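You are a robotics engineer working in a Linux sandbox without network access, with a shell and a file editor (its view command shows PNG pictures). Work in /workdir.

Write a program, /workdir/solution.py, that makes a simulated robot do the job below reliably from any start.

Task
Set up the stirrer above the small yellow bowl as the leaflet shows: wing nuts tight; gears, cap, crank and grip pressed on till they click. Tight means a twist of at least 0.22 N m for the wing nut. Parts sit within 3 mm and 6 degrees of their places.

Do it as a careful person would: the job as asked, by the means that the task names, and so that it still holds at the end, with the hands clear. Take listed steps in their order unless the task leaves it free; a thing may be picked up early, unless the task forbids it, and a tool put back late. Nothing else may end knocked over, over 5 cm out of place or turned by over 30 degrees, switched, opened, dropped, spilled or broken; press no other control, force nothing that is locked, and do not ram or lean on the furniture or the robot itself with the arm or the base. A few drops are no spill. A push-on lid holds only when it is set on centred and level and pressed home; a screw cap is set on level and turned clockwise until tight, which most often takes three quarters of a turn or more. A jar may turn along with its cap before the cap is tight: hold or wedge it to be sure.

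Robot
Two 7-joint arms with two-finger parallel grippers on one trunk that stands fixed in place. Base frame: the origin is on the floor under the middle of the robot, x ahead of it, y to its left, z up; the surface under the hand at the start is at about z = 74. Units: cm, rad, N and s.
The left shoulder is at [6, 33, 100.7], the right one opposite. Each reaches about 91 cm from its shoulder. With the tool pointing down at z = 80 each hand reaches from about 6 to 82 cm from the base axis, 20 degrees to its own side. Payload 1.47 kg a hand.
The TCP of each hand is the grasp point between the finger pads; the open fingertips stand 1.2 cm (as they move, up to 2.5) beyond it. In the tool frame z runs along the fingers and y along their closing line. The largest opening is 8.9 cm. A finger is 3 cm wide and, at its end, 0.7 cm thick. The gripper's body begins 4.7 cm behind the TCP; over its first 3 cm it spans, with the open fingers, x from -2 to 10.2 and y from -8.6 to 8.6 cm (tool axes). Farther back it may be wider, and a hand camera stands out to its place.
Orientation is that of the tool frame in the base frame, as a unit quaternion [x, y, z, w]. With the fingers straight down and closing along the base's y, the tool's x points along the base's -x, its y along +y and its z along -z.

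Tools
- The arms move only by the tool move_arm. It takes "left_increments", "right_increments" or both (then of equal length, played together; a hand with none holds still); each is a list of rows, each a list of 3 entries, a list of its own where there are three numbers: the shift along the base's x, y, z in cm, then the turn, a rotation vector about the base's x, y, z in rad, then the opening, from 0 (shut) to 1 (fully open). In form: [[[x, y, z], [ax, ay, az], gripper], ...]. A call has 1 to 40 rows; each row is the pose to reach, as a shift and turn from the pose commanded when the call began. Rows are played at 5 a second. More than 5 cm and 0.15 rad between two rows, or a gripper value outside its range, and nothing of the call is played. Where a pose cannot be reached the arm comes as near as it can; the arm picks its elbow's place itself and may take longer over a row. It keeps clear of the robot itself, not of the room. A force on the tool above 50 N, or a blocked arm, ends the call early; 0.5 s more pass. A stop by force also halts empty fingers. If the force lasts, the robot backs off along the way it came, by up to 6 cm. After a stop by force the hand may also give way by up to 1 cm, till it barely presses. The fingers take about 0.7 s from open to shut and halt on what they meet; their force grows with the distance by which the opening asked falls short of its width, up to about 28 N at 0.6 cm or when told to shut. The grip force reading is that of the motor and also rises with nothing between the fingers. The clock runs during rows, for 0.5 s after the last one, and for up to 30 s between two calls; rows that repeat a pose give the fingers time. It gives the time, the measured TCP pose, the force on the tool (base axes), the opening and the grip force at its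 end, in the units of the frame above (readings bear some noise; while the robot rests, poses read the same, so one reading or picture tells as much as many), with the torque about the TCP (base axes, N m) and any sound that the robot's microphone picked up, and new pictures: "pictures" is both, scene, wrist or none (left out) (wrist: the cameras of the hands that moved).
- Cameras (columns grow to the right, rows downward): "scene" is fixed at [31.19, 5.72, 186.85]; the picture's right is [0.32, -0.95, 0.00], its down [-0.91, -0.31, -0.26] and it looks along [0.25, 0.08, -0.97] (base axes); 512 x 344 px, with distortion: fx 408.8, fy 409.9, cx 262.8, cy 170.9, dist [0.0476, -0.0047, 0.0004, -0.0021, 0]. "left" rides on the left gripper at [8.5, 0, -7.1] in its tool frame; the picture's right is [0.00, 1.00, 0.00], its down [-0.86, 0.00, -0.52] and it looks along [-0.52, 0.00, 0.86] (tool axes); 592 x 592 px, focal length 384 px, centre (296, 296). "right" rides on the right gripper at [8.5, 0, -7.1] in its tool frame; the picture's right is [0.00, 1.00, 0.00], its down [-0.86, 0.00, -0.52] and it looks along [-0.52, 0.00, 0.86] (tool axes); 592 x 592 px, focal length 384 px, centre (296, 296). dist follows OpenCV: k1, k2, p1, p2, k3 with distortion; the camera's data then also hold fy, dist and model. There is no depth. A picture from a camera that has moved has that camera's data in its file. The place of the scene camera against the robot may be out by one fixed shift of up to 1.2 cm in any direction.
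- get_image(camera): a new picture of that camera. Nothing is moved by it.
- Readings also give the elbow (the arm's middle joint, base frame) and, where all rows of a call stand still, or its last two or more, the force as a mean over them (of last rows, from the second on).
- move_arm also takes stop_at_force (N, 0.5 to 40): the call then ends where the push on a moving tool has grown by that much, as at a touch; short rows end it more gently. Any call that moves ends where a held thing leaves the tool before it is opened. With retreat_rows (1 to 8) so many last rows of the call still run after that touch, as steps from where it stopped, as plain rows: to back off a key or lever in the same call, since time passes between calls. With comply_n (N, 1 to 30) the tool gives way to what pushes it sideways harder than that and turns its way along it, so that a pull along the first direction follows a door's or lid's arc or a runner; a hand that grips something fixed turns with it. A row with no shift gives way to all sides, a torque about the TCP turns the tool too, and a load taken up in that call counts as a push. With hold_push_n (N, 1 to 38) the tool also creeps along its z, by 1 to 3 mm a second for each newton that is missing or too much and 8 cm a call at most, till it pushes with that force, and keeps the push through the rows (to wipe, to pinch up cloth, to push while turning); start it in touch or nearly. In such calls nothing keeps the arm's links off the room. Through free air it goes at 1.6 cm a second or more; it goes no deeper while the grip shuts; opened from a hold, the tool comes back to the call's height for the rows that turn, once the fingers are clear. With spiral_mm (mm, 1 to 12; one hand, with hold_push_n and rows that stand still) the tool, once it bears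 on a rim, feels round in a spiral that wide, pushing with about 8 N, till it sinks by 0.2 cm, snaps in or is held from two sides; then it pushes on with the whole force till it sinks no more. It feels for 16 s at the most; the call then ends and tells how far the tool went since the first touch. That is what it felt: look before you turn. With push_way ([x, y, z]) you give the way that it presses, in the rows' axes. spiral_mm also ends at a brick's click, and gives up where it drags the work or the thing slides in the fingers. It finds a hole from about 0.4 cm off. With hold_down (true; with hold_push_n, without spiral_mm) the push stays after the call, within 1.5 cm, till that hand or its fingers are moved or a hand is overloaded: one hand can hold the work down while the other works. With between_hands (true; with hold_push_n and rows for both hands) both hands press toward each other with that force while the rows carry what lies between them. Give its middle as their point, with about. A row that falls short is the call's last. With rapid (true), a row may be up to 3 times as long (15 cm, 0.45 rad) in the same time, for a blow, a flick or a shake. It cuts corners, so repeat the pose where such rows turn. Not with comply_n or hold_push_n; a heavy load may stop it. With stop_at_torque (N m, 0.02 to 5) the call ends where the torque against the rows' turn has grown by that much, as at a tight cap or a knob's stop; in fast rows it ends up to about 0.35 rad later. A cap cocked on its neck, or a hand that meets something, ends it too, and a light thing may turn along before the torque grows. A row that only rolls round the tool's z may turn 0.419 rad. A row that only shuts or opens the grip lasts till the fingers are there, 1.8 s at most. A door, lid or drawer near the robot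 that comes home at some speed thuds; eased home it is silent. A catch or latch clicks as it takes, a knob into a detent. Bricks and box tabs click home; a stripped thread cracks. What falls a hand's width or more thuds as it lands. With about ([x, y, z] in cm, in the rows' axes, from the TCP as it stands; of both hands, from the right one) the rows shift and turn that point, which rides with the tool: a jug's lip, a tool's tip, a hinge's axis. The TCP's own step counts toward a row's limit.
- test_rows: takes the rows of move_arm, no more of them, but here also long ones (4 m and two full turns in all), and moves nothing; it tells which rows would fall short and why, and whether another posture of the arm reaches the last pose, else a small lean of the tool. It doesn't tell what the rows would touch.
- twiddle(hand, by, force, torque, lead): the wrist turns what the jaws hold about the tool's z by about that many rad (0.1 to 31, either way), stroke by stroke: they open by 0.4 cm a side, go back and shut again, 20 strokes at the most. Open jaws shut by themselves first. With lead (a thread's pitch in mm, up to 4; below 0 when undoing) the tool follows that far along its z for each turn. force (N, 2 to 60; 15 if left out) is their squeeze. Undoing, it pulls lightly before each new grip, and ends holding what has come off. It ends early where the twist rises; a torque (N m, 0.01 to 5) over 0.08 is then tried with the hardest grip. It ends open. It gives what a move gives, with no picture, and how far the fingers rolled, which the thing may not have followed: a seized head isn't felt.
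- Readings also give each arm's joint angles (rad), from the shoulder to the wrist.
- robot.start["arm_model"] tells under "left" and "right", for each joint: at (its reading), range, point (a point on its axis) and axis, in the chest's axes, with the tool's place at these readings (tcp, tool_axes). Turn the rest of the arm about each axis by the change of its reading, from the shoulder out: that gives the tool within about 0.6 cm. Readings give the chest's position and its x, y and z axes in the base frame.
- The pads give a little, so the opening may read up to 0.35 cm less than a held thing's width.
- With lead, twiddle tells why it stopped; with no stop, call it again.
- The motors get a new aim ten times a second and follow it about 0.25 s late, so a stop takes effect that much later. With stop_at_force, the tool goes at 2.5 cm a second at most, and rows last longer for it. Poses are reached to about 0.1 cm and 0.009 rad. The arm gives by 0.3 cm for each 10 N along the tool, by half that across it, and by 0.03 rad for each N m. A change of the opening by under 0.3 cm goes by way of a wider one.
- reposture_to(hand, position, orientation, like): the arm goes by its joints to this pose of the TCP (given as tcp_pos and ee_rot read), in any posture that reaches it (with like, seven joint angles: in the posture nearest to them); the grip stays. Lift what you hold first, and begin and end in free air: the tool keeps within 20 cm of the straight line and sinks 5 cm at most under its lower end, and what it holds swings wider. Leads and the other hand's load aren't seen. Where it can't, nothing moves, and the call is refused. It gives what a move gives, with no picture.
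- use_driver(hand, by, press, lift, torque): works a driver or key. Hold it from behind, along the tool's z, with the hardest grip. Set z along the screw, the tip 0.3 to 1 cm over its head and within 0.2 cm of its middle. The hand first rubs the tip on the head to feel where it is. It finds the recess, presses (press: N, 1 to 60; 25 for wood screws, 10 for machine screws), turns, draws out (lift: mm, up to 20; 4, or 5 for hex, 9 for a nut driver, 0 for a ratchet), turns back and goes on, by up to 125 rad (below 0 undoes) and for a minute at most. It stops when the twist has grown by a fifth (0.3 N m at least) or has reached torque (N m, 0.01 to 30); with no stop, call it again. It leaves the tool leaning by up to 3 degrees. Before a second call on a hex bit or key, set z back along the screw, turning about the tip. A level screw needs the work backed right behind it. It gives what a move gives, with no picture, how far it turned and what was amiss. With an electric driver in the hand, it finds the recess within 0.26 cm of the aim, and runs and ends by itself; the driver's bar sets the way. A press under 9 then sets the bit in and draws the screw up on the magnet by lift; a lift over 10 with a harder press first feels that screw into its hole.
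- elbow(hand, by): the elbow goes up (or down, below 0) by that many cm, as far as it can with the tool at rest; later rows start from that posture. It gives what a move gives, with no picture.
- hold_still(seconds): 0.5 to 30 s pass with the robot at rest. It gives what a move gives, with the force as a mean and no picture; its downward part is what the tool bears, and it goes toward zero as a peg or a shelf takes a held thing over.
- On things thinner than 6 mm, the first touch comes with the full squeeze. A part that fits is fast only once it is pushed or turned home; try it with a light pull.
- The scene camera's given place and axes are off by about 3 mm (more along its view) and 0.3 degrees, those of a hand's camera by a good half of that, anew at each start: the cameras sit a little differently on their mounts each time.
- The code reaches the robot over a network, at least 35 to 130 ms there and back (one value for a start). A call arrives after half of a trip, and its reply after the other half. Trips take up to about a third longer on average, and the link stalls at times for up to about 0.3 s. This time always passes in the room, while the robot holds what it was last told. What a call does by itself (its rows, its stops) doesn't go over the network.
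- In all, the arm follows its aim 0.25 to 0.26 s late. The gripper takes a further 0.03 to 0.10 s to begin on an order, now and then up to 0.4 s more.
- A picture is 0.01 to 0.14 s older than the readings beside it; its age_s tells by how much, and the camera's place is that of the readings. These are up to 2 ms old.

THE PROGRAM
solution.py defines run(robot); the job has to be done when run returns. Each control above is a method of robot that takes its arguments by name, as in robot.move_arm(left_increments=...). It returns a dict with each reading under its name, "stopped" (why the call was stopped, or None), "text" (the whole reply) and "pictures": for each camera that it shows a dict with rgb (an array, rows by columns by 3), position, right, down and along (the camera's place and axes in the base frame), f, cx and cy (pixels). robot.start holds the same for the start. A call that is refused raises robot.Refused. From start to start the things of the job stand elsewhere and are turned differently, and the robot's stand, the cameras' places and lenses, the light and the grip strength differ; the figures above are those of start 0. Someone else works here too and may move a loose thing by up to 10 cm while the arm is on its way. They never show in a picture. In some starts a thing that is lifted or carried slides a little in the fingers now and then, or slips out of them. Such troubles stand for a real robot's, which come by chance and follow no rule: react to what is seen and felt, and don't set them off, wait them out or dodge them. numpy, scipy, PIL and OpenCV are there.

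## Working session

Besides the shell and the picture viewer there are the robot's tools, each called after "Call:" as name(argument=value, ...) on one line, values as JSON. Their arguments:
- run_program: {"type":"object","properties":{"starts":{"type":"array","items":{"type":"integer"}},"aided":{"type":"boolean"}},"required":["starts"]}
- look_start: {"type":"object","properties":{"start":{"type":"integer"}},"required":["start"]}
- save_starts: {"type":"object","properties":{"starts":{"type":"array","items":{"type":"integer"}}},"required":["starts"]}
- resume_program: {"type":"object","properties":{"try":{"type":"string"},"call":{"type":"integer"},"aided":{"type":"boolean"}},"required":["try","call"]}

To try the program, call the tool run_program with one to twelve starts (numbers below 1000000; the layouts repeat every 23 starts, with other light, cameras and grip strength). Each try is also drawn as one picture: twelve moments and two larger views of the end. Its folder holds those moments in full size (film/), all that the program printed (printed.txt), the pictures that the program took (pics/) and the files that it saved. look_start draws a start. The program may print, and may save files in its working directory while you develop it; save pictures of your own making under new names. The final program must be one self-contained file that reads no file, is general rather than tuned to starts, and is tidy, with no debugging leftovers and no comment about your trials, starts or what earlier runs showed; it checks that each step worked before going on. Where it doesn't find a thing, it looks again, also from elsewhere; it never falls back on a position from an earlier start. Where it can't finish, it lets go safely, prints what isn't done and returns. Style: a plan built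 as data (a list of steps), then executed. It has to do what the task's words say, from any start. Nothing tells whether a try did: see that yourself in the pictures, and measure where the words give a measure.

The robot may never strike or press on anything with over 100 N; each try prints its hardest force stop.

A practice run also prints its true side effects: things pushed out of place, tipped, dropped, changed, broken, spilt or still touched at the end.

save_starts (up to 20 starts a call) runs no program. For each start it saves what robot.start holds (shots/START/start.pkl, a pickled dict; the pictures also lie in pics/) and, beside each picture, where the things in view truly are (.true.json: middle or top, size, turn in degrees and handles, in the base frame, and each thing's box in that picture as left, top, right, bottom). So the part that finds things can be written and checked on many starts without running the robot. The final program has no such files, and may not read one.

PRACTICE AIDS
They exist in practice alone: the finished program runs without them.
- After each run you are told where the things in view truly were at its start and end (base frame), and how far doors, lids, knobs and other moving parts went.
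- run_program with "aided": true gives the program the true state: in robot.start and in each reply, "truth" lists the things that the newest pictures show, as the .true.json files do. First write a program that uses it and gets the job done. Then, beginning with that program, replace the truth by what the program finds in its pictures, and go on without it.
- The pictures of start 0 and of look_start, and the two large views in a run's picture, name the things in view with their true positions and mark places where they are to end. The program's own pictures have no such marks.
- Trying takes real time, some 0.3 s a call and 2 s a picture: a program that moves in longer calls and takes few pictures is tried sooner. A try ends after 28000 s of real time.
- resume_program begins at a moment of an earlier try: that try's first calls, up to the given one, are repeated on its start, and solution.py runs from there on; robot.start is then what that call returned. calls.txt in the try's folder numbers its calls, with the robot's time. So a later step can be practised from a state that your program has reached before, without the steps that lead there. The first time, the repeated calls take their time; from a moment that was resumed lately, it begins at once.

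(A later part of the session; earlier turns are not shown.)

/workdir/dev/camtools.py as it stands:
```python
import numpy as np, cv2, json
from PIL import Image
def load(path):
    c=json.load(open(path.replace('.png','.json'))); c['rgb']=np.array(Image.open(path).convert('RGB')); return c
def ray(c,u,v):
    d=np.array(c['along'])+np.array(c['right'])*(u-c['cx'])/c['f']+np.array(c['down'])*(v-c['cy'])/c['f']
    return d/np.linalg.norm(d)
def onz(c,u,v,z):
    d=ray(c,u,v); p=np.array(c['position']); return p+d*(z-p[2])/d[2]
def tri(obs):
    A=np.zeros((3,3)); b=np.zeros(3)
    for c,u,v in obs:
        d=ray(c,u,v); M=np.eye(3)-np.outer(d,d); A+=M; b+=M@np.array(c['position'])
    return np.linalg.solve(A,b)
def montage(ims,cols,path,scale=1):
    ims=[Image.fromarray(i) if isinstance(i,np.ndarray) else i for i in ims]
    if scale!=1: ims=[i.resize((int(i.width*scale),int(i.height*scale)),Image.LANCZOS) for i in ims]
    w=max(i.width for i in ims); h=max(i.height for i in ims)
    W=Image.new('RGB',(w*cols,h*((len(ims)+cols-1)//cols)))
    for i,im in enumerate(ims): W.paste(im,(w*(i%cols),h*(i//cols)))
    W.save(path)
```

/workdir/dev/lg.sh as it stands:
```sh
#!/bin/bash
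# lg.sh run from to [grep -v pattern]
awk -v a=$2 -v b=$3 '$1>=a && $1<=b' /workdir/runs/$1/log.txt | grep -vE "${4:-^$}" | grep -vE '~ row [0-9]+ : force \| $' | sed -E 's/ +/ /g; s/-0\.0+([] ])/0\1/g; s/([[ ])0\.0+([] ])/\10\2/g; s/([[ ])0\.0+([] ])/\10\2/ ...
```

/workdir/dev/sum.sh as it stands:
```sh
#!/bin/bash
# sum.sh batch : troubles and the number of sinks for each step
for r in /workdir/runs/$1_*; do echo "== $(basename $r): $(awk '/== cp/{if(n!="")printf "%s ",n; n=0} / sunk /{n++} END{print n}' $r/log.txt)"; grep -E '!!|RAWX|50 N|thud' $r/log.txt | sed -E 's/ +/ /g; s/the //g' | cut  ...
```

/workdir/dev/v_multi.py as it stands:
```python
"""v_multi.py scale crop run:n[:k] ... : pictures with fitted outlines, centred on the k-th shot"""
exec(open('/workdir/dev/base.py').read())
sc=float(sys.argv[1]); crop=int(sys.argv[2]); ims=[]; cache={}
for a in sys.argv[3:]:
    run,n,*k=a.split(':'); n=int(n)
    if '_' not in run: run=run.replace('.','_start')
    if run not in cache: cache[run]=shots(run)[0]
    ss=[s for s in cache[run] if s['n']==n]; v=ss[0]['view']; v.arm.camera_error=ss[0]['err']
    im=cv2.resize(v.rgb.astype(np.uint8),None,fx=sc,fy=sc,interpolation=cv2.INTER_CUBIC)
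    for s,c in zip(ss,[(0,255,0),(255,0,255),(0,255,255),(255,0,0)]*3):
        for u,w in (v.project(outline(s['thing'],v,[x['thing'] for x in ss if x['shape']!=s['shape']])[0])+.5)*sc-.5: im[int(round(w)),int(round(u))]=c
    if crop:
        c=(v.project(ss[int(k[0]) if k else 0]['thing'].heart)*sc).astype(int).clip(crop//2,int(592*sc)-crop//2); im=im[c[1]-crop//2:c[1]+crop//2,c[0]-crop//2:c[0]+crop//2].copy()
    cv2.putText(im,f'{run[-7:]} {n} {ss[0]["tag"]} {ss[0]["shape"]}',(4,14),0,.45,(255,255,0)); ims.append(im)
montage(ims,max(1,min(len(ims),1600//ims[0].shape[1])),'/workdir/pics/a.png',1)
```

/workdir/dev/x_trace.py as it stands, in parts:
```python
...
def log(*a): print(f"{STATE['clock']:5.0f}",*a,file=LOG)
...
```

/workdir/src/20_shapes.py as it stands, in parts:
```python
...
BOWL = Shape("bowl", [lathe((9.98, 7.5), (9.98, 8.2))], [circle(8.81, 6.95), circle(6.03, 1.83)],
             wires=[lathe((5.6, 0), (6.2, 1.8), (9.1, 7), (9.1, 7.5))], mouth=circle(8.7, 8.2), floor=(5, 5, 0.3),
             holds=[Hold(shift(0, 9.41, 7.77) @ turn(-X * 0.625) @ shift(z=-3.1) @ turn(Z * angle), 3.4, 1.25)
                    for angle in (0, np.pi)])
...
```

Call:
run_program(starts=[73,74,75,80,82,86,89,91], aided=true)

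```text
start 73: the program ran to its end; ended at 1070 s after 598 calls; force stops 0; side effects: none; picture: runs/024_start73/film.png
truly, at the start (base frame, cm): stirrer base middle [44.0, 10.5, 81.7], turned -90.0 degrees; small folding bowl middle [35.1, 46.8, 78.1], turned 65.0 degrees; red beater middle [63.2, 36.1, 75.8], turned -123.0 degrees; long pillar middle [34.7, -45.7, 78.1], turned 46.0 degrees; rim clamp middle [40.6, -18.9, 74.5], turned -126.0 degrees; short spacer middle [56.8, 7.9, 75.1], turned 133.0 degrees; white beater middle [63.2, 25.2, 75.7], turned -38.0 degrees; long pillar middle [36.0, -30.2, 78.1], turned 77.0 degrees; rim clamp middle [52.6, -39.1, 74.5], turned -51.0 degrees; short spacer middle [46.5, -11.4, 75.1], turned 82.0 degrees; wing nut middle [57.0, -21.6, 75.1], turned 21.0 degrees; beater gear middle [31.3, -14.0, 75.0], turned 100.0 degrees; beater gear middle [31.2, -23.0, 75.0], turned 170.0 degrees; spindle cap middle [67.0, -19.2, 74.7], turned -141.0 degrees; stirrer crank middle [41.8, -27.6, 75.6], turned 138.0 degrees; crank grip middle [31.1, -33.9, 75.4], turned 177.0 degrees
truly, at the end (base frame, cm): stirrer base middle [44.0, 10.5, 81.7], turned -90.0 degrees; small folding bowl middle [43.9, 10.5, 79.5], turned 50.0 degrees; stirrer bridge middle [44.0, 10.6, 87.3], turned -90.0 degrees; red beater middle [44.0, 7.8, 84.9], turned -47.0 degrees; long pillar middle [44.0, 23.3, 79.5], turned 97.0 degrees; rim clamp middle [44.0, 22.0, 84.0], turned -90.0 degrees; short spacer middle [43.9, -2.3, 85.6], turned 115.0 degrees; white beater middle [44.1, 13.4, 84.4], turned -80.0 degrees; long pillar middle [44.0, -2.3, 79.5], turned 159.0 degrees; rim clamp middle [44.0, -1.0, 84.0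], turned 90.0 degrees; wing nut middle [44.0, 23.3, 89.0], turned -20.0 degrees; wing nut middle [44.0, -2.3, 89.0], turned 18.0 degrees; beater gear middle [44.1, 13.4, 90.3], turned -158.0 degrees; beater gear middle [44.0, 7.8, 90.3], turned -152.0 degrees; stirrer crank middle [44.0, 5.4, 93.5], turned -91.0 degrees; crank grip middle [44.0, 2.8, 95.7], turned -173.0 degrees
the stirrer is set up

start 74: the program ran to its end; ended at 1212 s after 676 calls; force stops 0; side effects: none; picture: runs/024_start74/film.png
truly, at the start (base frame, cm): stirrer base middle [52.2, 30.6, 81.7], turned -91.0 degrees; small folding bowl middle [36.8, 69.2, 78.1], turned 177.0 degrees; stirrer bridge middle [35.6, 34.6, 74.6], turned -76.0 degrees; red beater middle [64.8, 48.1, 75.7], turned -27.0 degrees; long pillar middle [66.3, 29.6, 78.1], turned -131.0 degrees; rim clamp middle [48.0, -11.6, 74.5], turned 67.0 degrees; short spacer middle [67.9, -10.4, 75.1], turned -4.0 degrees; white beater middle [57.3, 72.6, 75.7], turned -84.0 degrees; long pillar middle [64.8, 18.8, 78.1], turned -128.0 degrees; rim clamp middle [30.7, -15.7, 74.5], turned -41.0 degrees; short spacer middle [48.5, -2.2, 75.1], turned -149.0 degrees; wing nut middle [36.3, -23.2, 75.1], turned 8.0 degrees; wing nut middle [74.1, -4.7, 75.1], turned -34.0 degrees; beater gear middle [39.4, 4.8, 75.0], turned -143.0 degrees; beater gear middle [65.0, 8.5, 75.0], turned 39.0 degrees; spindle cap middle [34.6, 11.8, 74.7], turned 24.0 degrees
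truly, at the end (base frame, cm): stirrer base middle [52.2, 30.7, 81.7], turned -91.0 degrees; small folding bowl middle [52.2, 30.7, 79.5], turned 99.0 degrees; stirrer bridge middle [52.1, 30.7, 87.3], turned -91.0 degrees; red beater middle [52.1, 27.9, 84.9], turned -100.0 degrees; long pillar middle [51.9, 17.8, 79.5], turned 108.0 degrees; rim clamp middle [52.4, 42.1, 84.0], turned -91.0 degrees; white beater middle [52.2, 33.6, 84.4], turned -114.0 degrees; long pillar middle [52.3, 43.5, 79.5], turned -23.0 degrees; short spacer middle [52.4, 43.4, 85.6], turned -154.0 degrees; wing nut middle [52.4, 43.5, 89.0], turned -28.0 degrees; wing nut middle [51.9, 17.9, 89.0], turned -33.0 degrees; beater gear middle [52.2, 33.6, 90.3], turned -79.0 degrees; beater gear middle [52.1, 27.9, 90.3], turned 65.0 degrees; spindle cap middle [52.2, 33.6, 92.1], turned 69.0 degrees; stirrer crank middle [52.0, 25.6, 93.5], turned -92.0 degrees; crank grip middle [51.9, 22.9, 95.7], turned -31.0 degrees
the stirrer is set up

start 75: the program ran to its end; ended at 978 s after 546 calls; force stops 0; side effects: none; picture: runs/024_start75/film.png
truly, at the start (base frame, cm): stirrer base middle [61.0, 17.9, 81.7], turned -82.0 degrees; small folding bowl middle [45.5, 53.5, 78.1], turned 98.0 degrees; stirrer bridge middle [45.1, 15.7, 74.6], turned -82.0 degrees; red beater middle [46.2, 31.2, 75.7], turned 54.0 degrees; long pillar middle [42.8, -27.1, 78.1], turned 59.0 degrees; rim clamp middle [68.5, -17.7, 74.5], turned 130.0 degrees; short spacer middle [72.0, -27.8, 75.1], turned -114.0 degrees; white beater middle [39.1, 30.5, 76.3], turned -101.0 degrees; long pillar middle [34.2, 3.0, 78.1], turned -126.0 degrees; rim clamp middle [48.1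, -19.5, 74.5], turned 0.0 degrees; short spacer middle [40.0, -6.2, 75.1], turned 147.0 degrees; wing nut middle [34.8, -23.4, 75.1], turned 15.0 degrees; wing nut middle [36.7, -18.2, 75.1], turned 90.0 degrees; beater gear middle [73.4, -5.3, 75.0], turned -99.0 degrees; beater gear middle [59.9, -34.9, 75.0], turned -17.0 degrees; spindle cap middle [49.8, -6.7, 74.7], turned -27.0 degrees
truly, at the end (base frame, cm): stirrer base middle [60.9, 17.9, 81.7], turned -82.0 degrees; small folding bowl middle [61.0, 17.9, 79.5], turned 76.0 degrees; stirrer bridge middle [60.9, 17.9, 87.3], turned -83.0 degrees; red beater middle [61.3, 15.2, 84.9], turned 151.0 degrees; long pillar middle [62.6, 5.3, 79.5], turned 112.0 degrees; rim clamp middle [62.5, 6.5, 84.0], turned 97.0 degrees; white beater middle [60.6, 20.7, 84.4], turned -172.0 degrees; wing nut middle [62.6, 5.2, 89.0], turned -19.0 degrees; wing nut middle [59.2, 30.6, 89.0], turned 43.0 degrees; beater gear middle [60.6, 20.7, 90.3], turned -31.0 degrees; beater gear middle [61.3, 15.2, 90.3], turned 69.0 degrees; spindle cap middle [60.6, 20.7, 92.1], turned 57.0 degrees; stirrer crank middle [61.7, 12.9, 93.5], turned -80.0 degrees; crank grip middle [62.2, 10.3, 95.7], turned 44.0 degrees
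the stirrer is set up

start 80: the program ran to its end; ended at 993 s after 535 calls; force stops 0; side effects: none; picture: runs/024_start80/film.png
truly, at the start (base frame, cm): stirrer base middle [50.0, 15.0, 81.7], turned -90.0 degrees; small folding bowl middle [39.4, 50.0, 78.1], turned 109.0 degrees; stirrer bridge middle [34.6, 16.5, 74.6], turned -90.0 degrees; red beater middle [65.5, 38.2, 75.8], turned -44.0 degrees; long pillar middle [45.4, -14.8, 78.1], turned 150.0 degrees; rim clamp middle [28.5, 3.1, 74.5], turned 88.0 degrees; short spacer middle [40.1, 12.6, 75.1], turned -5.0 degrees; white beater middle [67.0, 42.8, 75.6], turned 139.0 degrees; long pillar middle [43.5, -21.1, 78.1], turned 17.0 degrees; rim clamp middle [45.7, -37.9, 74.5], turned -168.0 degrees; short spacer middle [64.8, -3.5, 75.1], turned 169.0 degrees; wing nut middle [33.7, -23.7, 75.1], turned 179.0 degrees; wing nut middle [45.8, -4.9, 75.1], turned -83.0 degrees; beater gear middle [35.7, -8.2, 75.0], turned -17.0 degrees; beater gear middle [45.5, -30.2, 75.0], turned -124.0 degrees; spindle cap middle [65.6, -22.7, 74.7], turned 3.0 degrees
truly, at the end (base frame, cm): stirrer base middle [49.9, 15.0, 81.7], turned -90.0 degrees; small folding bowl middle [49.7, 15.1, 79.5], turned 63.0 degrees; stirrer bridge middle [50.0, 15.0, 87.3], turned -90.0 degrees; long pillar middle [50.0, 27.8, 79.5], turned 132.0 degrees; white beater middle [49.9, 17.9, 84.4], turned 95.0 degrees; wing nut middle [49.9, 2.2, 89.0], turned -146.0 degrees; wing nut middle [49.9, 27.8, 89.0], turned -47.0 degrees; beater gear middle [49.9, 17.9, 90.3], turned -17.0 degrees; beater gear middle [49.9, 12.3, 90.3], turned -83.0 degrees; spindle cap middle [49.9, 17.9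, 92.1], turned 154.0 degrees; stirrer crank middle [50.0, 10.0, 93.5], turned -89.0 degrees; crank grip middle [50.0, 7.3, 95.7], turned -122.0 degrees
the stirrer is set up

start 82: the program ran to its end; ended at 1038 s after 566 calls; force stops 0; side effects: none; picture: runs/024_start82/film.png
truly, at the start (base frame, cm): stirrer base middle [52.9, 30.4, 81.7], turned -93.0 degrees; small folding bowl middle [40.7, 62.4, 78.1], turned 72.0 degrees; stirrer bridge middle [36.7, 31.4, 74.6], turned -89.0 degrees; red beater middle [65.0, 49.9, 75.7], turned -21.0 degrees; long pillar middle [30.1, -6.2, 78.1], turned -176.0 degrees; rim clamp middle [44.4, -20.5, 74.5], turned 66.0 degrees; short spacer middle [64.8, -4.5, 75.1], turned 173.0 degrees; white beater middle [67.3, 36.8, 75.7], turned 139.0 degrees; long pillar middle [42.5, 0.4, 78.1], turned -140.0 degrees; rim clamp middle [46.7, -10.0, 74.5], turned 11.0 degrees; short spacer middle [33.6, -13.0, 75.1], turned -90.0 degrees; wing nut middle [38.9, -4.9, 75.1], turned -31.0 degrees; wing nut middle [71.0, -13.0, 75.1], turned -159.0 degrees; beater gear middle [50.4, 6.7, 75.0], turned -134.0 degrees; beater gear middle [54.6, -22.0, 75.0], turned -156.0 degrees; spindle cap middle [51.5, 12.8, 74.7], turned 166.0 degrees
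truly, at the end (base frame, cm): stirrer base middle [52.9, 30.4, 81.7], turned -93.0 degrees; small folding bowl middle [52.6, 30.3, 79.5], turned 23.0 degrees; stirrer bridge middle [52.9, 30.4, 87.3], turned -93.0 degrees; red beater middle [52.8, 27.6, 84.9], turned -147.0 degrees; long pillar middle [52.2, 17.6, 79.5], turned 135.0 degrees; white beater middle [53.1, 33.2, 84.4], turned 164.0 degrees; long pillar middle [53.4, 43.2, 79.5], turned -37.0 degrees; rim clamp middle [53.5, 41.9, 84.0], turned -92.0 degrees; wing nut middle [53.5, 43.2, 89.0], turned -19.0 degrees; wing nut middle [52.3, 17.7, 89.0], turned -163.0 degrees; beater gear middle [53.1, 33.2, 90.3], turned -98.0 degrees; beater gear middle [52.8, 27.6, 90.3], turned -103.0 degrees; spindle cap middle [53.1, 33.2, 92.1], turned -114.0 degrees; stirrer crank middle [52.9, 25.3, 93.5], turned -87.0 degrees; crank grip middle [53.0, 22.7, 95.7], turned -97.0 degrees
the stirrer is set up

start 86: the program ran to its end; ended at 925 s after 523 calls; force stops 0; side effects: none; picture: runs/024_start86/film.png
truly, at the start (base frame, cm): stirrer base middle [54.7, 21.9, 81.7], turned 87.0 degrees; small folding bowl middle [45.8, 51.7, 78.1], turned -1.0 degrees; stirrer bridge middle [36.6, 23.5, 74.6], turned -92.0 degrees; red beater middle [69.5, 23.5, 75.8], turned -179.0 degrees; long pillar middle [70.1, 8.1, 78.1], turned 75.0 degrees; rim clamp middle [78.0, -11.0, 74.5], turned 138.0 degrees; short spacer middle [65.9, 13.1, 75.1], turned 169.0 degrees; white beater middle [63.9, 66.6, 75.6], turned 164.0 degrees; long pillar middle [71.5, -12.6, 75.0], turned -60.0 degrees; rim clamp middle [53.7, -22.7, 74.5], turned 88.0 degrees; short spacer middle [34.8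, -24.7, 75.1], turned -144.0 degrees; wing nut middle [34.0, -12.6, 75.1], turned -18.0 degrees; wing nut middle [58.7, -31.6, 75.1], turned -23.0 degrees; beater gear middle [41.5, -2.2, 75.0], turned -98.0 degrees; beater gear middle [43.9, -14.7, 75.0], turned -31.0 degrees; spindle cap middle [34.1, -3.9, 74.7], turned -178.0 degrees
truly, at the end (base frame, cm): stirrer base middle [54.7, 21.8, 81.7], turned 87.0 degrees; small folding bowl middle [54.5, 21.8, 79.5], turned -37.0 degrees; stirrer bridge middle [54.6, 21.8, 87.3], turned -93.0 degrees; red beater middle [54.5, 19.0, 84.9], turned -121.0 degrees; long pillar middle [55.4, 34.7, 79.5], turned -178.0 degrees; white beater middle [54.7, 24.6, 84.4], turned -175.0 degrees; long pillar middle [54.0, 9.0, 79.5], turned -131.0 degrees; rim clamp middle [55.3, 33.3, 84.0], turned -93.0 degrees; short spacer middle [55.3, 34.6, 85.6], turned -84.0 degrees; wing nut middle [55.3, 34.6, 89.0], turned -43.0 degrees; wing nut middle [54.0, 9.0, 89.0], turned 7.0 degrees; beater gear middle [54.5, 19.0, 90.3], turned -88.0 degrees; beater gear middle [54.7, 24.6, 90.3], turned -47.0 degrees; spindle cap middle [54.7, 24.6, 92.1], turned -138.0 degrees; stirrer crank middle [54.3, 16.6, 93.5], turned -93.0 degrees; crank grip middle [54.2, 14.0, 95.7], turned 169.0 degrees
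the stirrer is set up

start 89: the program ran to its end; ended at 952 s after 524 calls; force stops 0; side effects: none; picture: runs/024_start89/film.png
truly, at the start (base frame, cm): stirrer base middle [50.0, 30.0, 81.7], turned -90.0 degrees; small folding bowl middle [39.1, 63.6, 78.1], turned -51.0 degrees; stirrer bridge middle [33.6, 30.5, 74.6], turned -87.0 degrees; red beater middle [58.2, 73.6, 75.7], turned -96.0 degrees; long pillar middle [46.6, 4.2, 79.1], turned 49.0 degrees; rim clamp middle [45.7, 5.5, 74.5], turned -92.0 degrees; short spacer middle [26.8, 22.6, 75.1], turned -154.0 degrees; white beater middle [37.3, 41.3, 77.1], turned -84.0 degrees; long pillar middle [44.0, -1.9, 78.1], turned -153.0 degrees; rim clamp middle [61.4, 28.4, 74.5], turned -99.0 degrees; short spacer middle [64.6, 0.2, 75.1], turned 78.0 degrees; wing nut middle [30.9, -5.0, 75.1], turned -40.0 degrees; wing nut middle [33.0, -17.3, 75.1], turned 163.0 degrees; beater gear middle [36.6, 5.5, 75.0], turned -163.0 degrees; beater gear middle [52.1, -21.1, 75.0], turned -88.0 degrees; spindle cap middle [29.2, -12.1, 74.7], turned -136.0 degrees
truly, at the end (base frame, cm): stirrer base middle [49.9, 30.0, 81.7], turned -90.0 degrees; small folding bowl middle [49.9, 29.9, 79.5], turned -101.0 degrees; stirrer bridge middle [50.0, 30.0, 87.3], turned -90.0 degrees; red beater middle [50.0, 27.3, 84.9], turned -100.0 degrees; long pillar middle [50.0, 42.8, 79.5], turned 157.0 degrees; rim clamp middle [49.9, 41.5, 84.0], turned -91.0 degrees; white beater middle [50.0, 32.9, 84.4], turned -138.0 degrees; long pillar middle [49.9, 17.2, 79.5], turned 127.0 degrees; rim clamp middle [50.0, 18.4, 84.0], turned 90.0 degrees; short spacer middle [50.0,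 42.8, 85.6], turned 124.0 degrees; wing nut middle [49.9, 42.8, 89.0], turned -19.0 degrees; wing nut middle [49.9, 17.2, 89.0], turned 135.0 degrees; beater gear middle [50.0, 32.9, 90.3], turned -138.0 degrees; beater gear middle [50.0, 27.3, 90.3], turned -123.0 degrees; spindle cap middle [50.0, 32.9, 92.1], turned -78.0 degrees; stirrer crank middle [50.0, 24.9, 93.5], turned -90.0 degrees
the stirrer is set up

start 91: the program ran to its end; ended at 1182 s after 675 calls; force stops 0; side effects: none; picture: runs/024_start91/film.png
truly, at the start (base frame, cm): stirrer base middle [60.0, 10.0, 81.7], turned -90.0 degrees; small folding bowl middle [46.1, 45.2, 78.1], turned -57.0 degrees; stirrer bridge middle [46.1, 8.9, 74.6], turned -84.0 degrees; red beater middle [75.8, 31.6, 75.7], turned 6.0 degrees; long pillar middle [75.3, 10.9, 78.1], turned 134.0 degrees; rim clamp middle [54.8, -22.5, 74.5], turned -9.0 degrees; short spacer middle [54.9, -11.1, 75.1], turned 74.0 degrees; white beater middle [77.1, 41.9, 75.8], turned 23.0 degrees; long pillar middle [59.5, -13.2, 78.1], turned 34.0 degrees; rim clamp middle [60.8, -32.6, 74.5], turned 101.0 degrees; short spacer middle [39.0, -1.6, 75.1], turned 59.0 degrees; wing nut middle [73.9, -13.8, 75.1], turned 155.0 degrees; wing nut middle [49.4, -28.4, 75.1], turned -148.0 degrees; beater gear middle [45.7, -18.1, 75.0], turned -43.0 degrees; beater gear middle [40.5, -37.6, 75.0], turned 34.0 degrees; spindle cap middle [36.7, -10.5, 74.7], turned -37.0 degrees
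truly, at the end (base frame, cm): stirrer base middle [59.9, 10.0, 81.7], turned -91.0 degrees; small folding bowl middle [59.8, 9.9, 79.5], turned -73.0 degrees; stirrer bridge middle [59.9, 10.0, 87.3], turned -91.0 degrees; red beater middle [59.8, 7.2, 84.9], turned -53.0 degrees; long pillar middle [59.7, -2.9, 79.5], turned 114.0 degrees; short spacer middle [59.7, -2.8, 85.6], turned 67.0 degrees; white beater middle [59.9, 12.8, 84.4], turned 85.0 degrees; rim clamp middle [59.9, -1.6, 84.0], turned 77.0 degrees; wing nut middle [59.7, -2.8, 89.0], turned 178.0 degrees; wing nut middle [60.0, 22.8, 89.0], turned 27.0 degrees; beater gear middle [59.9, 12.8, 90.3], turned -51.0 degrees; beater gear middle [59.8, 7.2, 90.3], turned -37.0 degrees; spindle cap middle [59.9, 12.8, 92.1], turned -5.0 degrees; stirrer crank middle [60.2, 4.9, 93.5], turned -80.0 degrees; crank grip middle [60.7, 2.3, 95.7], turned 166.0 degrees
the stirrer is set up
```

```bash
cd /workdir; dev/sum.sh 024; cat > dev/tl.sh <<'EOF'
#!/bin/bash
# tl.sh run : truth of base, bowl and clamps in time
grep -E "T (rim clamp|stirrer base|small folding)|== cp(0[0-9]|10)" /workdir/runs/$1/log.txt | sed -E 's/T rim clamp/C/; s/T stirrer base/base/; s/T small folding bowl/BOWL/; s/== cp.. call [0-9]+/|/; s/ +/ /g; s/\.0 / /g; s/, / /g; s/(left|right) //' | tr '\n' ';'; echo
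EOF
chmod +x dev/tl.sh; for s in 91 82 80 86; do echo "== $s"; dev/tl.sh 024_start$s; done
```

```text
== 024_start73: 2 22 3 12 13 3 3 9 4 1 2 2 3 3 2 5 3
 428 !! bridge slipped out; 1033 !! fingers missed grip;
== 024_start74: 2 11 20 7 3 3 3 10 1 5 2 2 3 3 6 3 3
 1008 !! place is out of reach;
== 024_start75: 2 3 3 6 3 3 3 9 1 1 2 2 3 3 5 3 3
 723 !! fingers missed red beater;
== 024_start80: 2 3 6 3 3 4 4 10 1 1 2 2 3 3 2 3 9
== 024_start82: 2 4 15 5 3 3 6 10 1 1 2 2 3 3 2 4 3
== 024_start86: 2 8 12 3 3 6 3 6 5 3 2 2 5 3 5 3 3
== 024_start89: 2 4 9 3 3 3 6 9 1 1 2 2 3 3 5 3 3
== 024_start91: 2 14 12 11 7 4 10 8 5 5 2 2 6 6 6 3 3
 1084 !! place is out of reach;
== 91
 7 base [60.0 10.0 81.7] -90 0; 7 BOWL [46.1 45.2 78.1] -57 0; 30 | bowl; 71 BOWL [46.1 45.3 78.1] -56 1; 77 BOWL [59.9 10.0 85.1] -70 0; 89 BOWL [59.8 9.9 79.5] -71 0; 89 | pillar; 157 | pillar; 216 | rim clamp; 233 C [59.9 21.5 94.4] -90 0; 268 C [59.9 21.5 84.0] -90 0; 268 | rim clamp; 285 C [60.1 -1.5 94.4] 90 0; 311 C [59.9 -1.5 84.0] 91 0; 311 | spacer; 350 | spacer; 398 | bridge; 419 BOWL [60.0 9.9 79.5] -72 0; 419 C [60.4 21.6 84.0] -71 0; 419 C [60.2 -1.5 84.0] 77 0; 444 | wing nut; 513 C [60.2 -1.6 84.0] 77 0; 572 C [60.4 21.7 84.0] -71 0; 592 C [60.3 21.7 84.0] -71 0; 602 BOWL [60.0 10.0 79.5] -72 0; 639 C [60.2 -1.5 84.0] 77 1; 643 | wing nut; 694 base [59.9 10.0 81.7] -90 0; 694 BOWL [59.9 9.9 79.5] -72 0; 694 C [60.1 -1.6 84.0] 77 1; 705 C [60.4 21.6 84.0] -72 0; 714 BOWL [59.9 9.9 79.5] -73 0; 744 C [60.0 -1.6 84.0] 77 1; 784 base [59.9 10.0 81.7] -91 0; 784 BOWL [59.8 9.9 79.5] -73 0; 784 C [60.3 21.6 84.0] -72 0; 794 C [59.9 -1.6 84.0] 77 1; 804 C [59.9 -1.6 84.0] 77 0; 807 | white beater;
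== 82
 7 base [52.9 30.4 81.7] -93 0; 7 BOWL [40.7 62.4 78.1] 72 0; 31 | bowl; 73 BOWL [40.6 62.2 78.2] 70 1; 80 BOWL [52.8 30.5 85.3] 23 1; 91 BOWL [52.7 30.3 79.5] 23 0; 91 | pillar; 134 | pillar; 202 | rim clamp; 223 C [53.4 42.1 94.5] -93 0; 243 C [53.6 41.9 84.0] -93 0; 243 | rim clamp; 260 C [52.2 19.2 94.6] 87 1; 275 C [52.4 18.9 84.0] 87 0; 275 | spacer; 305 | spacer; 342 | bridge; 388 | wing nut; 419 base [52.9 30.5 81.7] -93 0; 419 C [53.5 41.9 84.0] -92 0; 429 C [53.5 41.9 84.0] -93 0; 439 C [52.3 18.9 84.0] 87 0; 499 C [53.5 42.0 84.0] -92 0; 528 BOWL [52.6 30.3 79.5] 23 0; 528 C [53.4 42.0 84.0] -92 0; 537 BOWL [52.7 30.4 79.5] 23 0; 537 C [52.3 18.9 84.1] 87 1; 542 | wing nut; 574 C [52.4 18.9 84.1] 87 1; 574 C [53.4 41.9 84.0] -92 0; 655 C [52.3 18.9 84.0] 87 1; 698 | white beater;
== 80
 8 base [50.0 15.0 81.7] -90 0; 8 BOWL [39.4 50.0 78.1] 109 0; 32 | bowl; 80 BOWL [50.0 14.9 85.3] 64 0; 92 BOWL [49.8 15.0 79.5] 64 0; 92 | pillar; 127 | pillar; 165 | rim clamp; 183 C [50.0 26.5 94.5] -90 0; 197 C [50.0 26.5 84.0] -90 0; 197 | rim clamp; 215 C [49.9 3.6 94.5] 90 0; 229 C [50.0 3.5 84.0] 90 0; 229 | spacer; 265 | spacer; 302 | bridge; 350 | wing nut; 493 BOWL [49.8 15.1 79.5] 64 0; 493 C [50.0 3.5 84.0] 90 1; 496 | wing nut; 521 C [49.9 3.5 84.0] 90 1; 540 base [49.9 15.0 81.7] -90 0; 579 base [49.9 15.1 81.7] -90 0; 579 BOWL [49.7 15.1 79.5] 64 0; 637 BOWL [49.7 15.1 79.5] 63 0; 637 C [49.9 3.5 84.0] 90 0; 647 | white beater;
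== 86
 8 base [54.7 21.9 81.7] 87 0; 8 BOWL [45.8 51.7 78.1] -1 0; 28 | bowl; 69 BOWL [45.7 51.8 78.2] -3 1; 75 BOWL [54.6 22.0 85.4] -37 0; 86 BOWL [54.5 21.9 79.5] -37 0; 86 | pillar; 130 | pillar; 193 | rim clamp; 216 C [55.2 33.5 97.4] -93 1; 229 C [55.3 33.3 84.0] -93 0; 229 | rim clamp; 245 C [53.9 10.5 97.3] 86 0; 259 C [54.1 10.4 84.0] 87 0; 259 | spacer; 301 | spacer; 328 | bridge; 361 | wing nut; 407 C [55.3 33.4 84.0] -93 0; 417 C [54.1 10.5 84.0] 88 0; 417 C [55.2 33.4 84.0] -93 0; 465 C [54.1 10.5 84.0] 87 0; 513 C [54.1 10.5 84.0] 88 1; 517 | wing nut; 560 C [54.1 10.4 84.0] 88 1; 570 base [54.6 21.9 81.7] 87 0; 570 C [54.0 10.4 84.0] 87 1; 570 C [55.2 33.3 84.0] -93 0; 580 C [54.1 10.4 84.0] 87 1; 648 base [54.7 21.8 81.7] 87 0; 648 C [54.0 10.4 84.0] 87 0; 666 base [54.6 21.8 81.7] 87 0; 666 BOWL [54.4 21.9 79.5] -37 0; 671 | white beater; 851 BOWL [54.5 21.8 79.5] -37 0;
```

```bash
cd /workdir; TQ=1 dev/lg.sh 024_start91 311 445 'stirrer \.|carrier'; grep -n "T stirrer bridge" runs/024_start91/log.txt | head
```

```text
311 T rim clamp [59.9, -1.5, 84.0] 91.0 0
311 stirrer .62 352 [-.03 -.05 -0. -0. ]
311 mounted rim clamp d[0 .01 -.02][-.2 .2 1.5] edge .86 col .72 #20
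311 == cp05 call 190 left spacer
311 route .1 spacer left True hold 0 cost .07 steep 0 open 4.2 at [39.0 -1.6 74.0]
319 hover spacer d[-.04 .01 0][0 0 0] edge .78 col .80 #21
326 closed spacer w 2.14 F[-.3 .3 .1] T[.02 -.03 .01]
326 anchor spacer d[.02 -.03 0][0 0 0] edge .73 col .78 #22
332 T short spacer [60.2, 22.9, 95.1] 91.0 0
332 held spacer d[-.03 .03 -.01][0 0 0] edge .63 col .90 #23
332 stirrer .66 264 [ .03 .01 -0. 0. ]
337 above spacer d[-.02 0 -.04][-.2 .2 0] w 2.14 F[.3 .6 .1] T[-.04 .02 -.01]
338 sunk spacer d[-.08 -.06 -.06][.1 -.4 -.1] w 2.14 F[.9 -.4 .1] T[-.02 -.01 -.03]
341 sunk spacer d[-.01 -.06 .44][-.2 .2 0] w 2.14 F[-1.2 .4 .4] T[.01 .04 .02]
344 sunk spacer d[-.08 -.03 -.09][-.3 .1 0] w 2.14 F[.2 .3 .6] T[.01 -.03 -.02]
346 sunk spacer d[-.01 0 .03][-.3 .1 0] w 2.14 F[-.9 .1 .1] T[.03 .02 0]
350 T short spacer [60.0, 22.8, 85.6] 92.0 0
350 stirrer .65 223 [-.03 -.01 -0. 0. ]
350 mounted spacer d[.06 0 -.05][-.6 .5 0] edge .67 col .84 #24
350 == cp06 call 215 right spacer
350 route .1 spacer left True hold 0 cost .02 steep 0 open 4.2 at [54.9 -11.2 74.0]
355 hover spacer d[0 0 0][0 0 0] edge .79 col .81 #25
360 closed spacer w 2.10 F[0 0 .1] T[0 -.05 -.02]
360 anchor spacer d[0 0 0][0 0 0] edge .62 col .73 #26
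364 T short spacer [60.2, -2.7, 94.9] 80.0 0
364 held spacer d[-.02 0 -.02][0 0 0] edge .70 col .93 #27
364 stirrer .56 321 [-.02 -.02 -0. -0. ]
367 above spacer d[.01 -.05 .03][-.1 0 .1] w 2.10 F[.4 -.1 -.6] T[.01 .01 -.02]
369 sunk spacer d[.05 -.04 .27][0 0 .1] w 2.10 F[-.3 1.9 2.5] T[.02 .01 -.02]
371 sunk spacer d[-.02 -.01 .32][-.1 -.2 .1] w 2.10 F[-3.1 1.6 1.7] T[.10 .10 .02]
375 sunk spacer d[-.06 .05 -.25][.1 .2 .1] w 2.10 F[-.5 .8 0] T[-.02 -.02 -.01]
377 sunk spacer d[-.02 -.01 .41][.1 .2 .1] w 2.10 F[0 1.5 .3] T[.01 .02 -.01]
380 sunk spacer d[-.03 -.04 .43][0 -.2 0] w 2.10 F[-.3 -.1 .4] T[.04 .02 .01]
383 sunk spacer d[.03 .08 .45][-.2 .3 .1] w 2.10 F[-1.0 .7 -.1] T[0 -.02 -.03]
385 sunk spacer d[.03 .04 .42][-.2 -.3 -.3] w 2.10 F[1.8 1.7 -.7] T[.07 -.10 -.02]
388 sunk spacer d[.02 -.06 .42][-.3 .2 .2] w 2.10 F[.6 1.7 .5] T[.06 -.02 .01]
392 sunk spacer d[.03 -.10 .06][.2 .1 -.3] w 2.03 F[0 -.9 -.3] T[.04 0 .03]
395 sunk spacer d[-.01 .02 .15][-.4 .2 .2] w 2.03 F[-.5 -.2 .9] T[-.02 -.01 .01]
398 T short spacer [60.0, -2.7, 85.6] 83.0 0
398 stirrer .58 307 [ .01 -.02 -0. -0. ]
398 mounted spacer d[.05 .08 -.01][-.1 0 0] edge .75 col .77 #28
398 == cp07 call 248 bridge
398 route 3.2 bridge left True hold 1 cost 1.83 steep 1.00 open 6.6 at [46.2 8.9 74.0]
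405 hover bridge d[-.01 -.01 -.01][0 0 0] edge .74 #29
412 closed bridge w 5.18 F[-.1 0 0] T[.15 .07 .02]
412 anchor bridge d[.02 .01 0][0 0 0] edge .83 #30
419 T small folding bowl [60.0, 9.9, 79.5] -72.0 0
419 T stirrer bridge [60.1, 10.3, 94.3] -90.0 7
419 T rim clamp [60.4, 21.6, 84.0] -71.0 0
419 T short spacer [60.0, -2.8, 85.6] 67.0 0
419 T rim clamp [60.2, -1.5, 84.0] 77.0 0
419 T short spacer [59.9, 22.8, 85.6] 112.0 0
419 held bridge d[-.02 .15 -.32][8.2 0 0] edge .76 #31
424 above bridge d[-.06 -.07 -.04][0 0 .1] w 5.18 F[-.2 -.1 -1.5] T[.08 -.01 .02]
426 sunk bridge d[-.08 -.09 -.05][-.3 .1 -.1] w 5.18 F[.1 2.0 -2.5] T[.07 0 0]
426 T stirrer bridge [60.0, 9.9, 89.6] -90.0 1
428 sunk bridge d[-.04 -.13 .05][0 .2 -.2] w 5.18 F[-.4 .5 -1.1] T[.09 -.01 -.01]
429 sunk bridge d[.02 -.12 -.02][0 -.3 -.1] w 5.18 F[-.7 1.0 -1.7] T[.10 0 -.04]
429 T stirrer bridge [60.0, 9.9, 89.0] -90.0 0
431 sunk bridge d[-.05 -.03 -.03][0 -.3 -.1] w 5.18 F[.5 .3 -2.5] T[.06 .01 -.01]
433 sunk bridge d[0 .04 -.03][.2 .3 .5] w 5.18 F[.2 -.1 -1.5] T[.09 .01 -.01]
433 T stirrer bridge [60.0, 10.1, 88.4] -90.0 0
435 sunk bridge d[.03 .02 -.02][-.1 .1 0] w 5.18 F[.1 .3 -1.5] T[.11 .04 .12]
437 sunk bridge d[-.02 .04 .05][.1 .1 -.2] w 5.18 F[-2.9 .5 -.6] T[.11 .08 .15]
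437 T stirrer bridge [60.0, 10.1, 87.9] -90.0 0
438 sunk bridge d[.02 .03 .32][.2 0 -.2] w 5.18 F[-.2 -.6 -1.2] T[.18 -.06 .03]
444 T stirrer bridge [60.0, 10.1, 87.3] -90.0 0
444 stirrer .59 187 [ .13 -.07 -0. -.01]
444 mounted bridge d[-.14 .13 -.08][.1 -.1 .7] edge .77 #32
444 == cp08 call 280 left wing nut
444 route wing nut right False hold 0 cost .05 steep 0 open 3.8 at [49.4 -28.4 74.0]
3:    7       T stirrer bridge [46.1, 8.9, 74.6] -84.0 0
203:  419       T stirrer bridge [60.1, 10.3, 94.3] -90.0 7
212:  426       T stirrer bridge [60.0, 9.9, 89.6] -90.0 1
215:  429       T stirrer bridge [60.0, 9.9, 89.0] -90.0 0
218:  433       T stirrer bridge [60.0, 10.1, 88.4] -90.0 0
221:  437       T stirrer bridge [60.0, 10.1, 87.9] -90.0 0
224:  444       T stirrer bridge [60.0, 10.1, 87.3] -90.0 0
319:  694       T stirrer bridge [59.9, 10.1, 87.3] -90.0 0
325:  705       T stirrer bridge [59.9, 10.1, 87.3] -91.0 0
330:  714       T stirrer bridge [59.9, 10.0, 87.3] -91.0 0
```

```bash
cd /workdir; export OMP_NUM_THREADS=1 OPENBLAS_NUM_THREADS=1; cat dev/base.py | head -50; cat dev/t_plan.py; python dev/v_multi.py 1.3 0 024.91:29 024.91:30 024.91:31 024.91:32
```

```text
import sys,pickle,glob,types
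sys.path.insert(0,'/workdir/dev')
for f in sorted(glob.glob('/workdir/src/*.py')): exec(compile(open(f).read(),f,'exec'))
from camtools import montage
np.set_printoptions(precision=3,suppress=True,linewidth=160)
def fake_arm(name='left'): return types.SimpleNamespace(name=name,width=8.88,camera_error=np.eye(4),tint=(0.2,-0.33),camera_offset=np.zeros(3))
def draw(view,things,scale=3,crop=None,others=()):
    im=cv2.resize(view.rgb.astype(np.uint8),None,fx=scale,fy=scale,interpolation=cv2.INTER_CUBIC)
    allp=[]
    for t in things:
        p,n=outline(t,view,others); uv=(view.project(p)+.5)*scale-.5; allp.append(uv)
        for u,v in uv: cv2.circle(im,(int(round(u)),int(round(v))),0 if scale<3 else 1,(0,255,0),-1)
    if crop:
        a=np.vstack(allp); c=((a.min(0)+a.max(0))/2).astype(int) if len(a) else np.array([296*scale]*2)
        im=cv2.copyMakeBorder(im,crop,crop,crop,crop,0)[c[1]+crop//2:c[1]+crop+crop//2,c[0]+crop//2:c[0]+crop+crop//2]
    return im[::-1,::-1]
def numfit(make,p0,sig,views,arm,cal=True,reaches=(6,6,4,4,3,3,2,2,2,1.5,1.5)):
    """make(p)->things; numeric fit of params and camera."""
    p=np.array(p0,float); sig=np.array(sig,float); n=len(p)
    for reach in reaches:
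        T=make(p); Ts=[make(p+1e-2*np.eye(n)[i]) for i in range(n)]
        H=np.diag(np.r_[1/sig**2,[1/.17**2]*3,[1/.003**2]*3]) ; g=np.zeros(n+6)
        ce=difference(arm.camera_error,np.eye(4)); g[:n]=-(p-p0)/sig**2; g[n:]=-np.diag(H)[n:]*ce
        if not cal: H[n:,n:]+=np.eye(6)*1e14
        tot=[]
        for v in views:
            for k,t in enumerate(T):
                O=T+getattr(v,'others',[]); P,N=outline(t,v,O)
                if len(P)<6: continue
                off,w,_,Jc=edge_equations(P,N,v,reach)
                V=apply(t.pose,np.vstack([s.src for s in t.shape.solids]+t.shape.rims)); uv=v.project(V)
                own=np.concatenate([[i]*len(s) for i,s in enumerate([s.src for s in t.shape.solids]+t.shape.rims)])
                d,idx=cKDTree(V).query(P,k=2); wt=d[:,::-1]/(d.sum(1,keepdims=True)+1e-9)
                J=np.zeros((len(P),n))
                for i in range(n):
                    t2=Ts[i][k]; dv=(v.project(apply(t2.pose,np.vstack([s.src for s in t2.shape.solids]+t2.shape.rims)))-uv)/1e-2
                    J[:,i]=((dv[idx]*wt[...,None]).sum(1)*N).sum(1)
                J=np.c_[J,Jc]; H+=J.T@(J*w[:,None]); g+=J.T@(w*off); tot.append(np.c_[off,w])
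        d=np.linalg.solve(H,g); p+=d[:n]; arm.camera_error=moved(arm.camera_error,d[n:])
    tot=np.vstack(tot); print('rms',np.sqrt((tot[:,0]**2*tot[:,1]).sum()/tot[:,1].sum()),'w',tot[:,1].mean(),'cam',difference(arm.camera_error,np.eye(4))*[1,1,1,57.3,57.3,57.3])
    return p,np.sqrt(np.diag(np.linalg.inv(H)))[:n]
_oi=Solid.__init__
def _ni(self,*g):
    _oi(self,*g); self.src=np.vstack(g)
Solid.__init__=_ni
import os,json,re
@functools.lru_cache(None)
def offsets(path):
    d=os.path.dirname(path)
    if os.path.exists(d+'/offsets.pkl'): return pickle.load(open(d+'/offsets.pkl','rb'))
exec(open('/workdir/dev/base.py').read())
import time
OUT=[]
def g(self,goal,*a,opening=None,**k):
    q,ok=self.chain.solve(goal,near=self.joints); self.joints=q[0]; self.pose=goal; self.stopped=None
    if opening: self.width=opening
    if not ok[0]: OUT.append('!glide')
def sw(self,goal,joints): self.pose,self.joints,self.stopped=goal,joints,None
def swp(self,P): self.pose,self.joints,self.stopped=self.chain.forward(P[-1:])[0][0],P[-1],None
Arm.glide=g; Arm.swing=sw; Arm.sweep=swp
def take(w,pick,part):
    a=pick.arm; part.pose=levelled(part)@pick.reach.spin; a.shunned.append(pick.reach.pose)
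    w.travel(a,pick.reach.hover,pick.reach.joints); a.width=pick.hold.width; a.shunned.pop()
    a.held,a.grasp=part,pick.grasp; a.glide(pick.reach.pose); part.pose=a.pose@inverse(a.grasp); w.lift(a)
    OUT.append(f'[{part.shape.name[:3]}{part.shape.holds.index(pick.hold)}{a.name[0]} {steepness(pick.reach.pose):.1f}c{pick.cost:.1f}')
def put(w,a,place,tag='*'):
    part=a.held; reach=reach_place(a,place,a.width,a.grasp,w.obstacles())
    if not reach: raise Trouble('out of reach')
    w.travel(a,reach.hover,reach.joints); a.held=None; a.glide(raised(reach.pose@shift(z=-4.5),max(place.depth-2,3)),opening=8.88)
    part.pose=place.pose; OUT.append(f'/{steepness(reach.pose):.1f}c{reach.cost:.1f}{tag}'+(str(place.pose[:2,3].round().astype(int)) if tag else '')+']'); return part
def mount(w,a,step):
    part=put(w,a,w.place_for(step),''); part.carrier=w.mounted[step.carrier]; w.mounted[step.name]=part
Worker.take=take; Worker.put_down=put; Worker.mount=mount
Room.search_table=Worker.forget=lambda w,s:None
def setup(i):
    robot=types.SimpleNamespace(start=pickle.load(open(f'/workdir/shots/{i}/start.pkl','rb')))
    w=Worker(robot,make_plan()); w.things=[Thing(SH[n],p) for n,p in pickle.load(open(f'/workdir/pics/det{i}.pkl','rb'))]
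    w.base,w.leaflet=w.things[:2]
    if w.base.pose[1,0]<0: w.base.pose=w.base.pose@turn(Z*np.pi)
    w.chart_table([v for v in survey(i)[0] if v.tag=='s']); w.mounted['base']=w.base; w.active=w.right
    for a in w.arms: a.glide(raised(a.pose,5))
    return w
if __name__=='__main__':
  for i in map(int,sys.argv[1:]):
    w=setup(i); s=f'{i}:'; T0=time.time()
    for step in w.plan:
        t0=time.time(); OUT.clear()
        for _ in range(6):
            try:
                if step is w.plan[0] and not w.clear_site(): continue
                w.advance(step)
            except Trouble as e: OUT.append(f'!!{e}'); w.left.held=w.right.held=None; break
            if step.name in w.mounted: break
        if step.name not in w.mounted:
            part=(w.loose(step.shape) or [Thing(step.shape,np.eye(4))])[0]; part.pose=w.place_for(step).pose; OUT.append('!!FAIL')
            part.carrier=w.mounted[step.carrier]; w.mounted[step.name]=part
        o=''.join(OUT); dt=time.time()-t0
        if '!' in o or '*' in o or dt>8 or max(map(float,re.findall(r'c(\d+\.\d)',o)))>1: s+=f' {o}{dt:.0f}s'
    print(s,f'total {time.time()-T0:.0f}s',flush=True)
```

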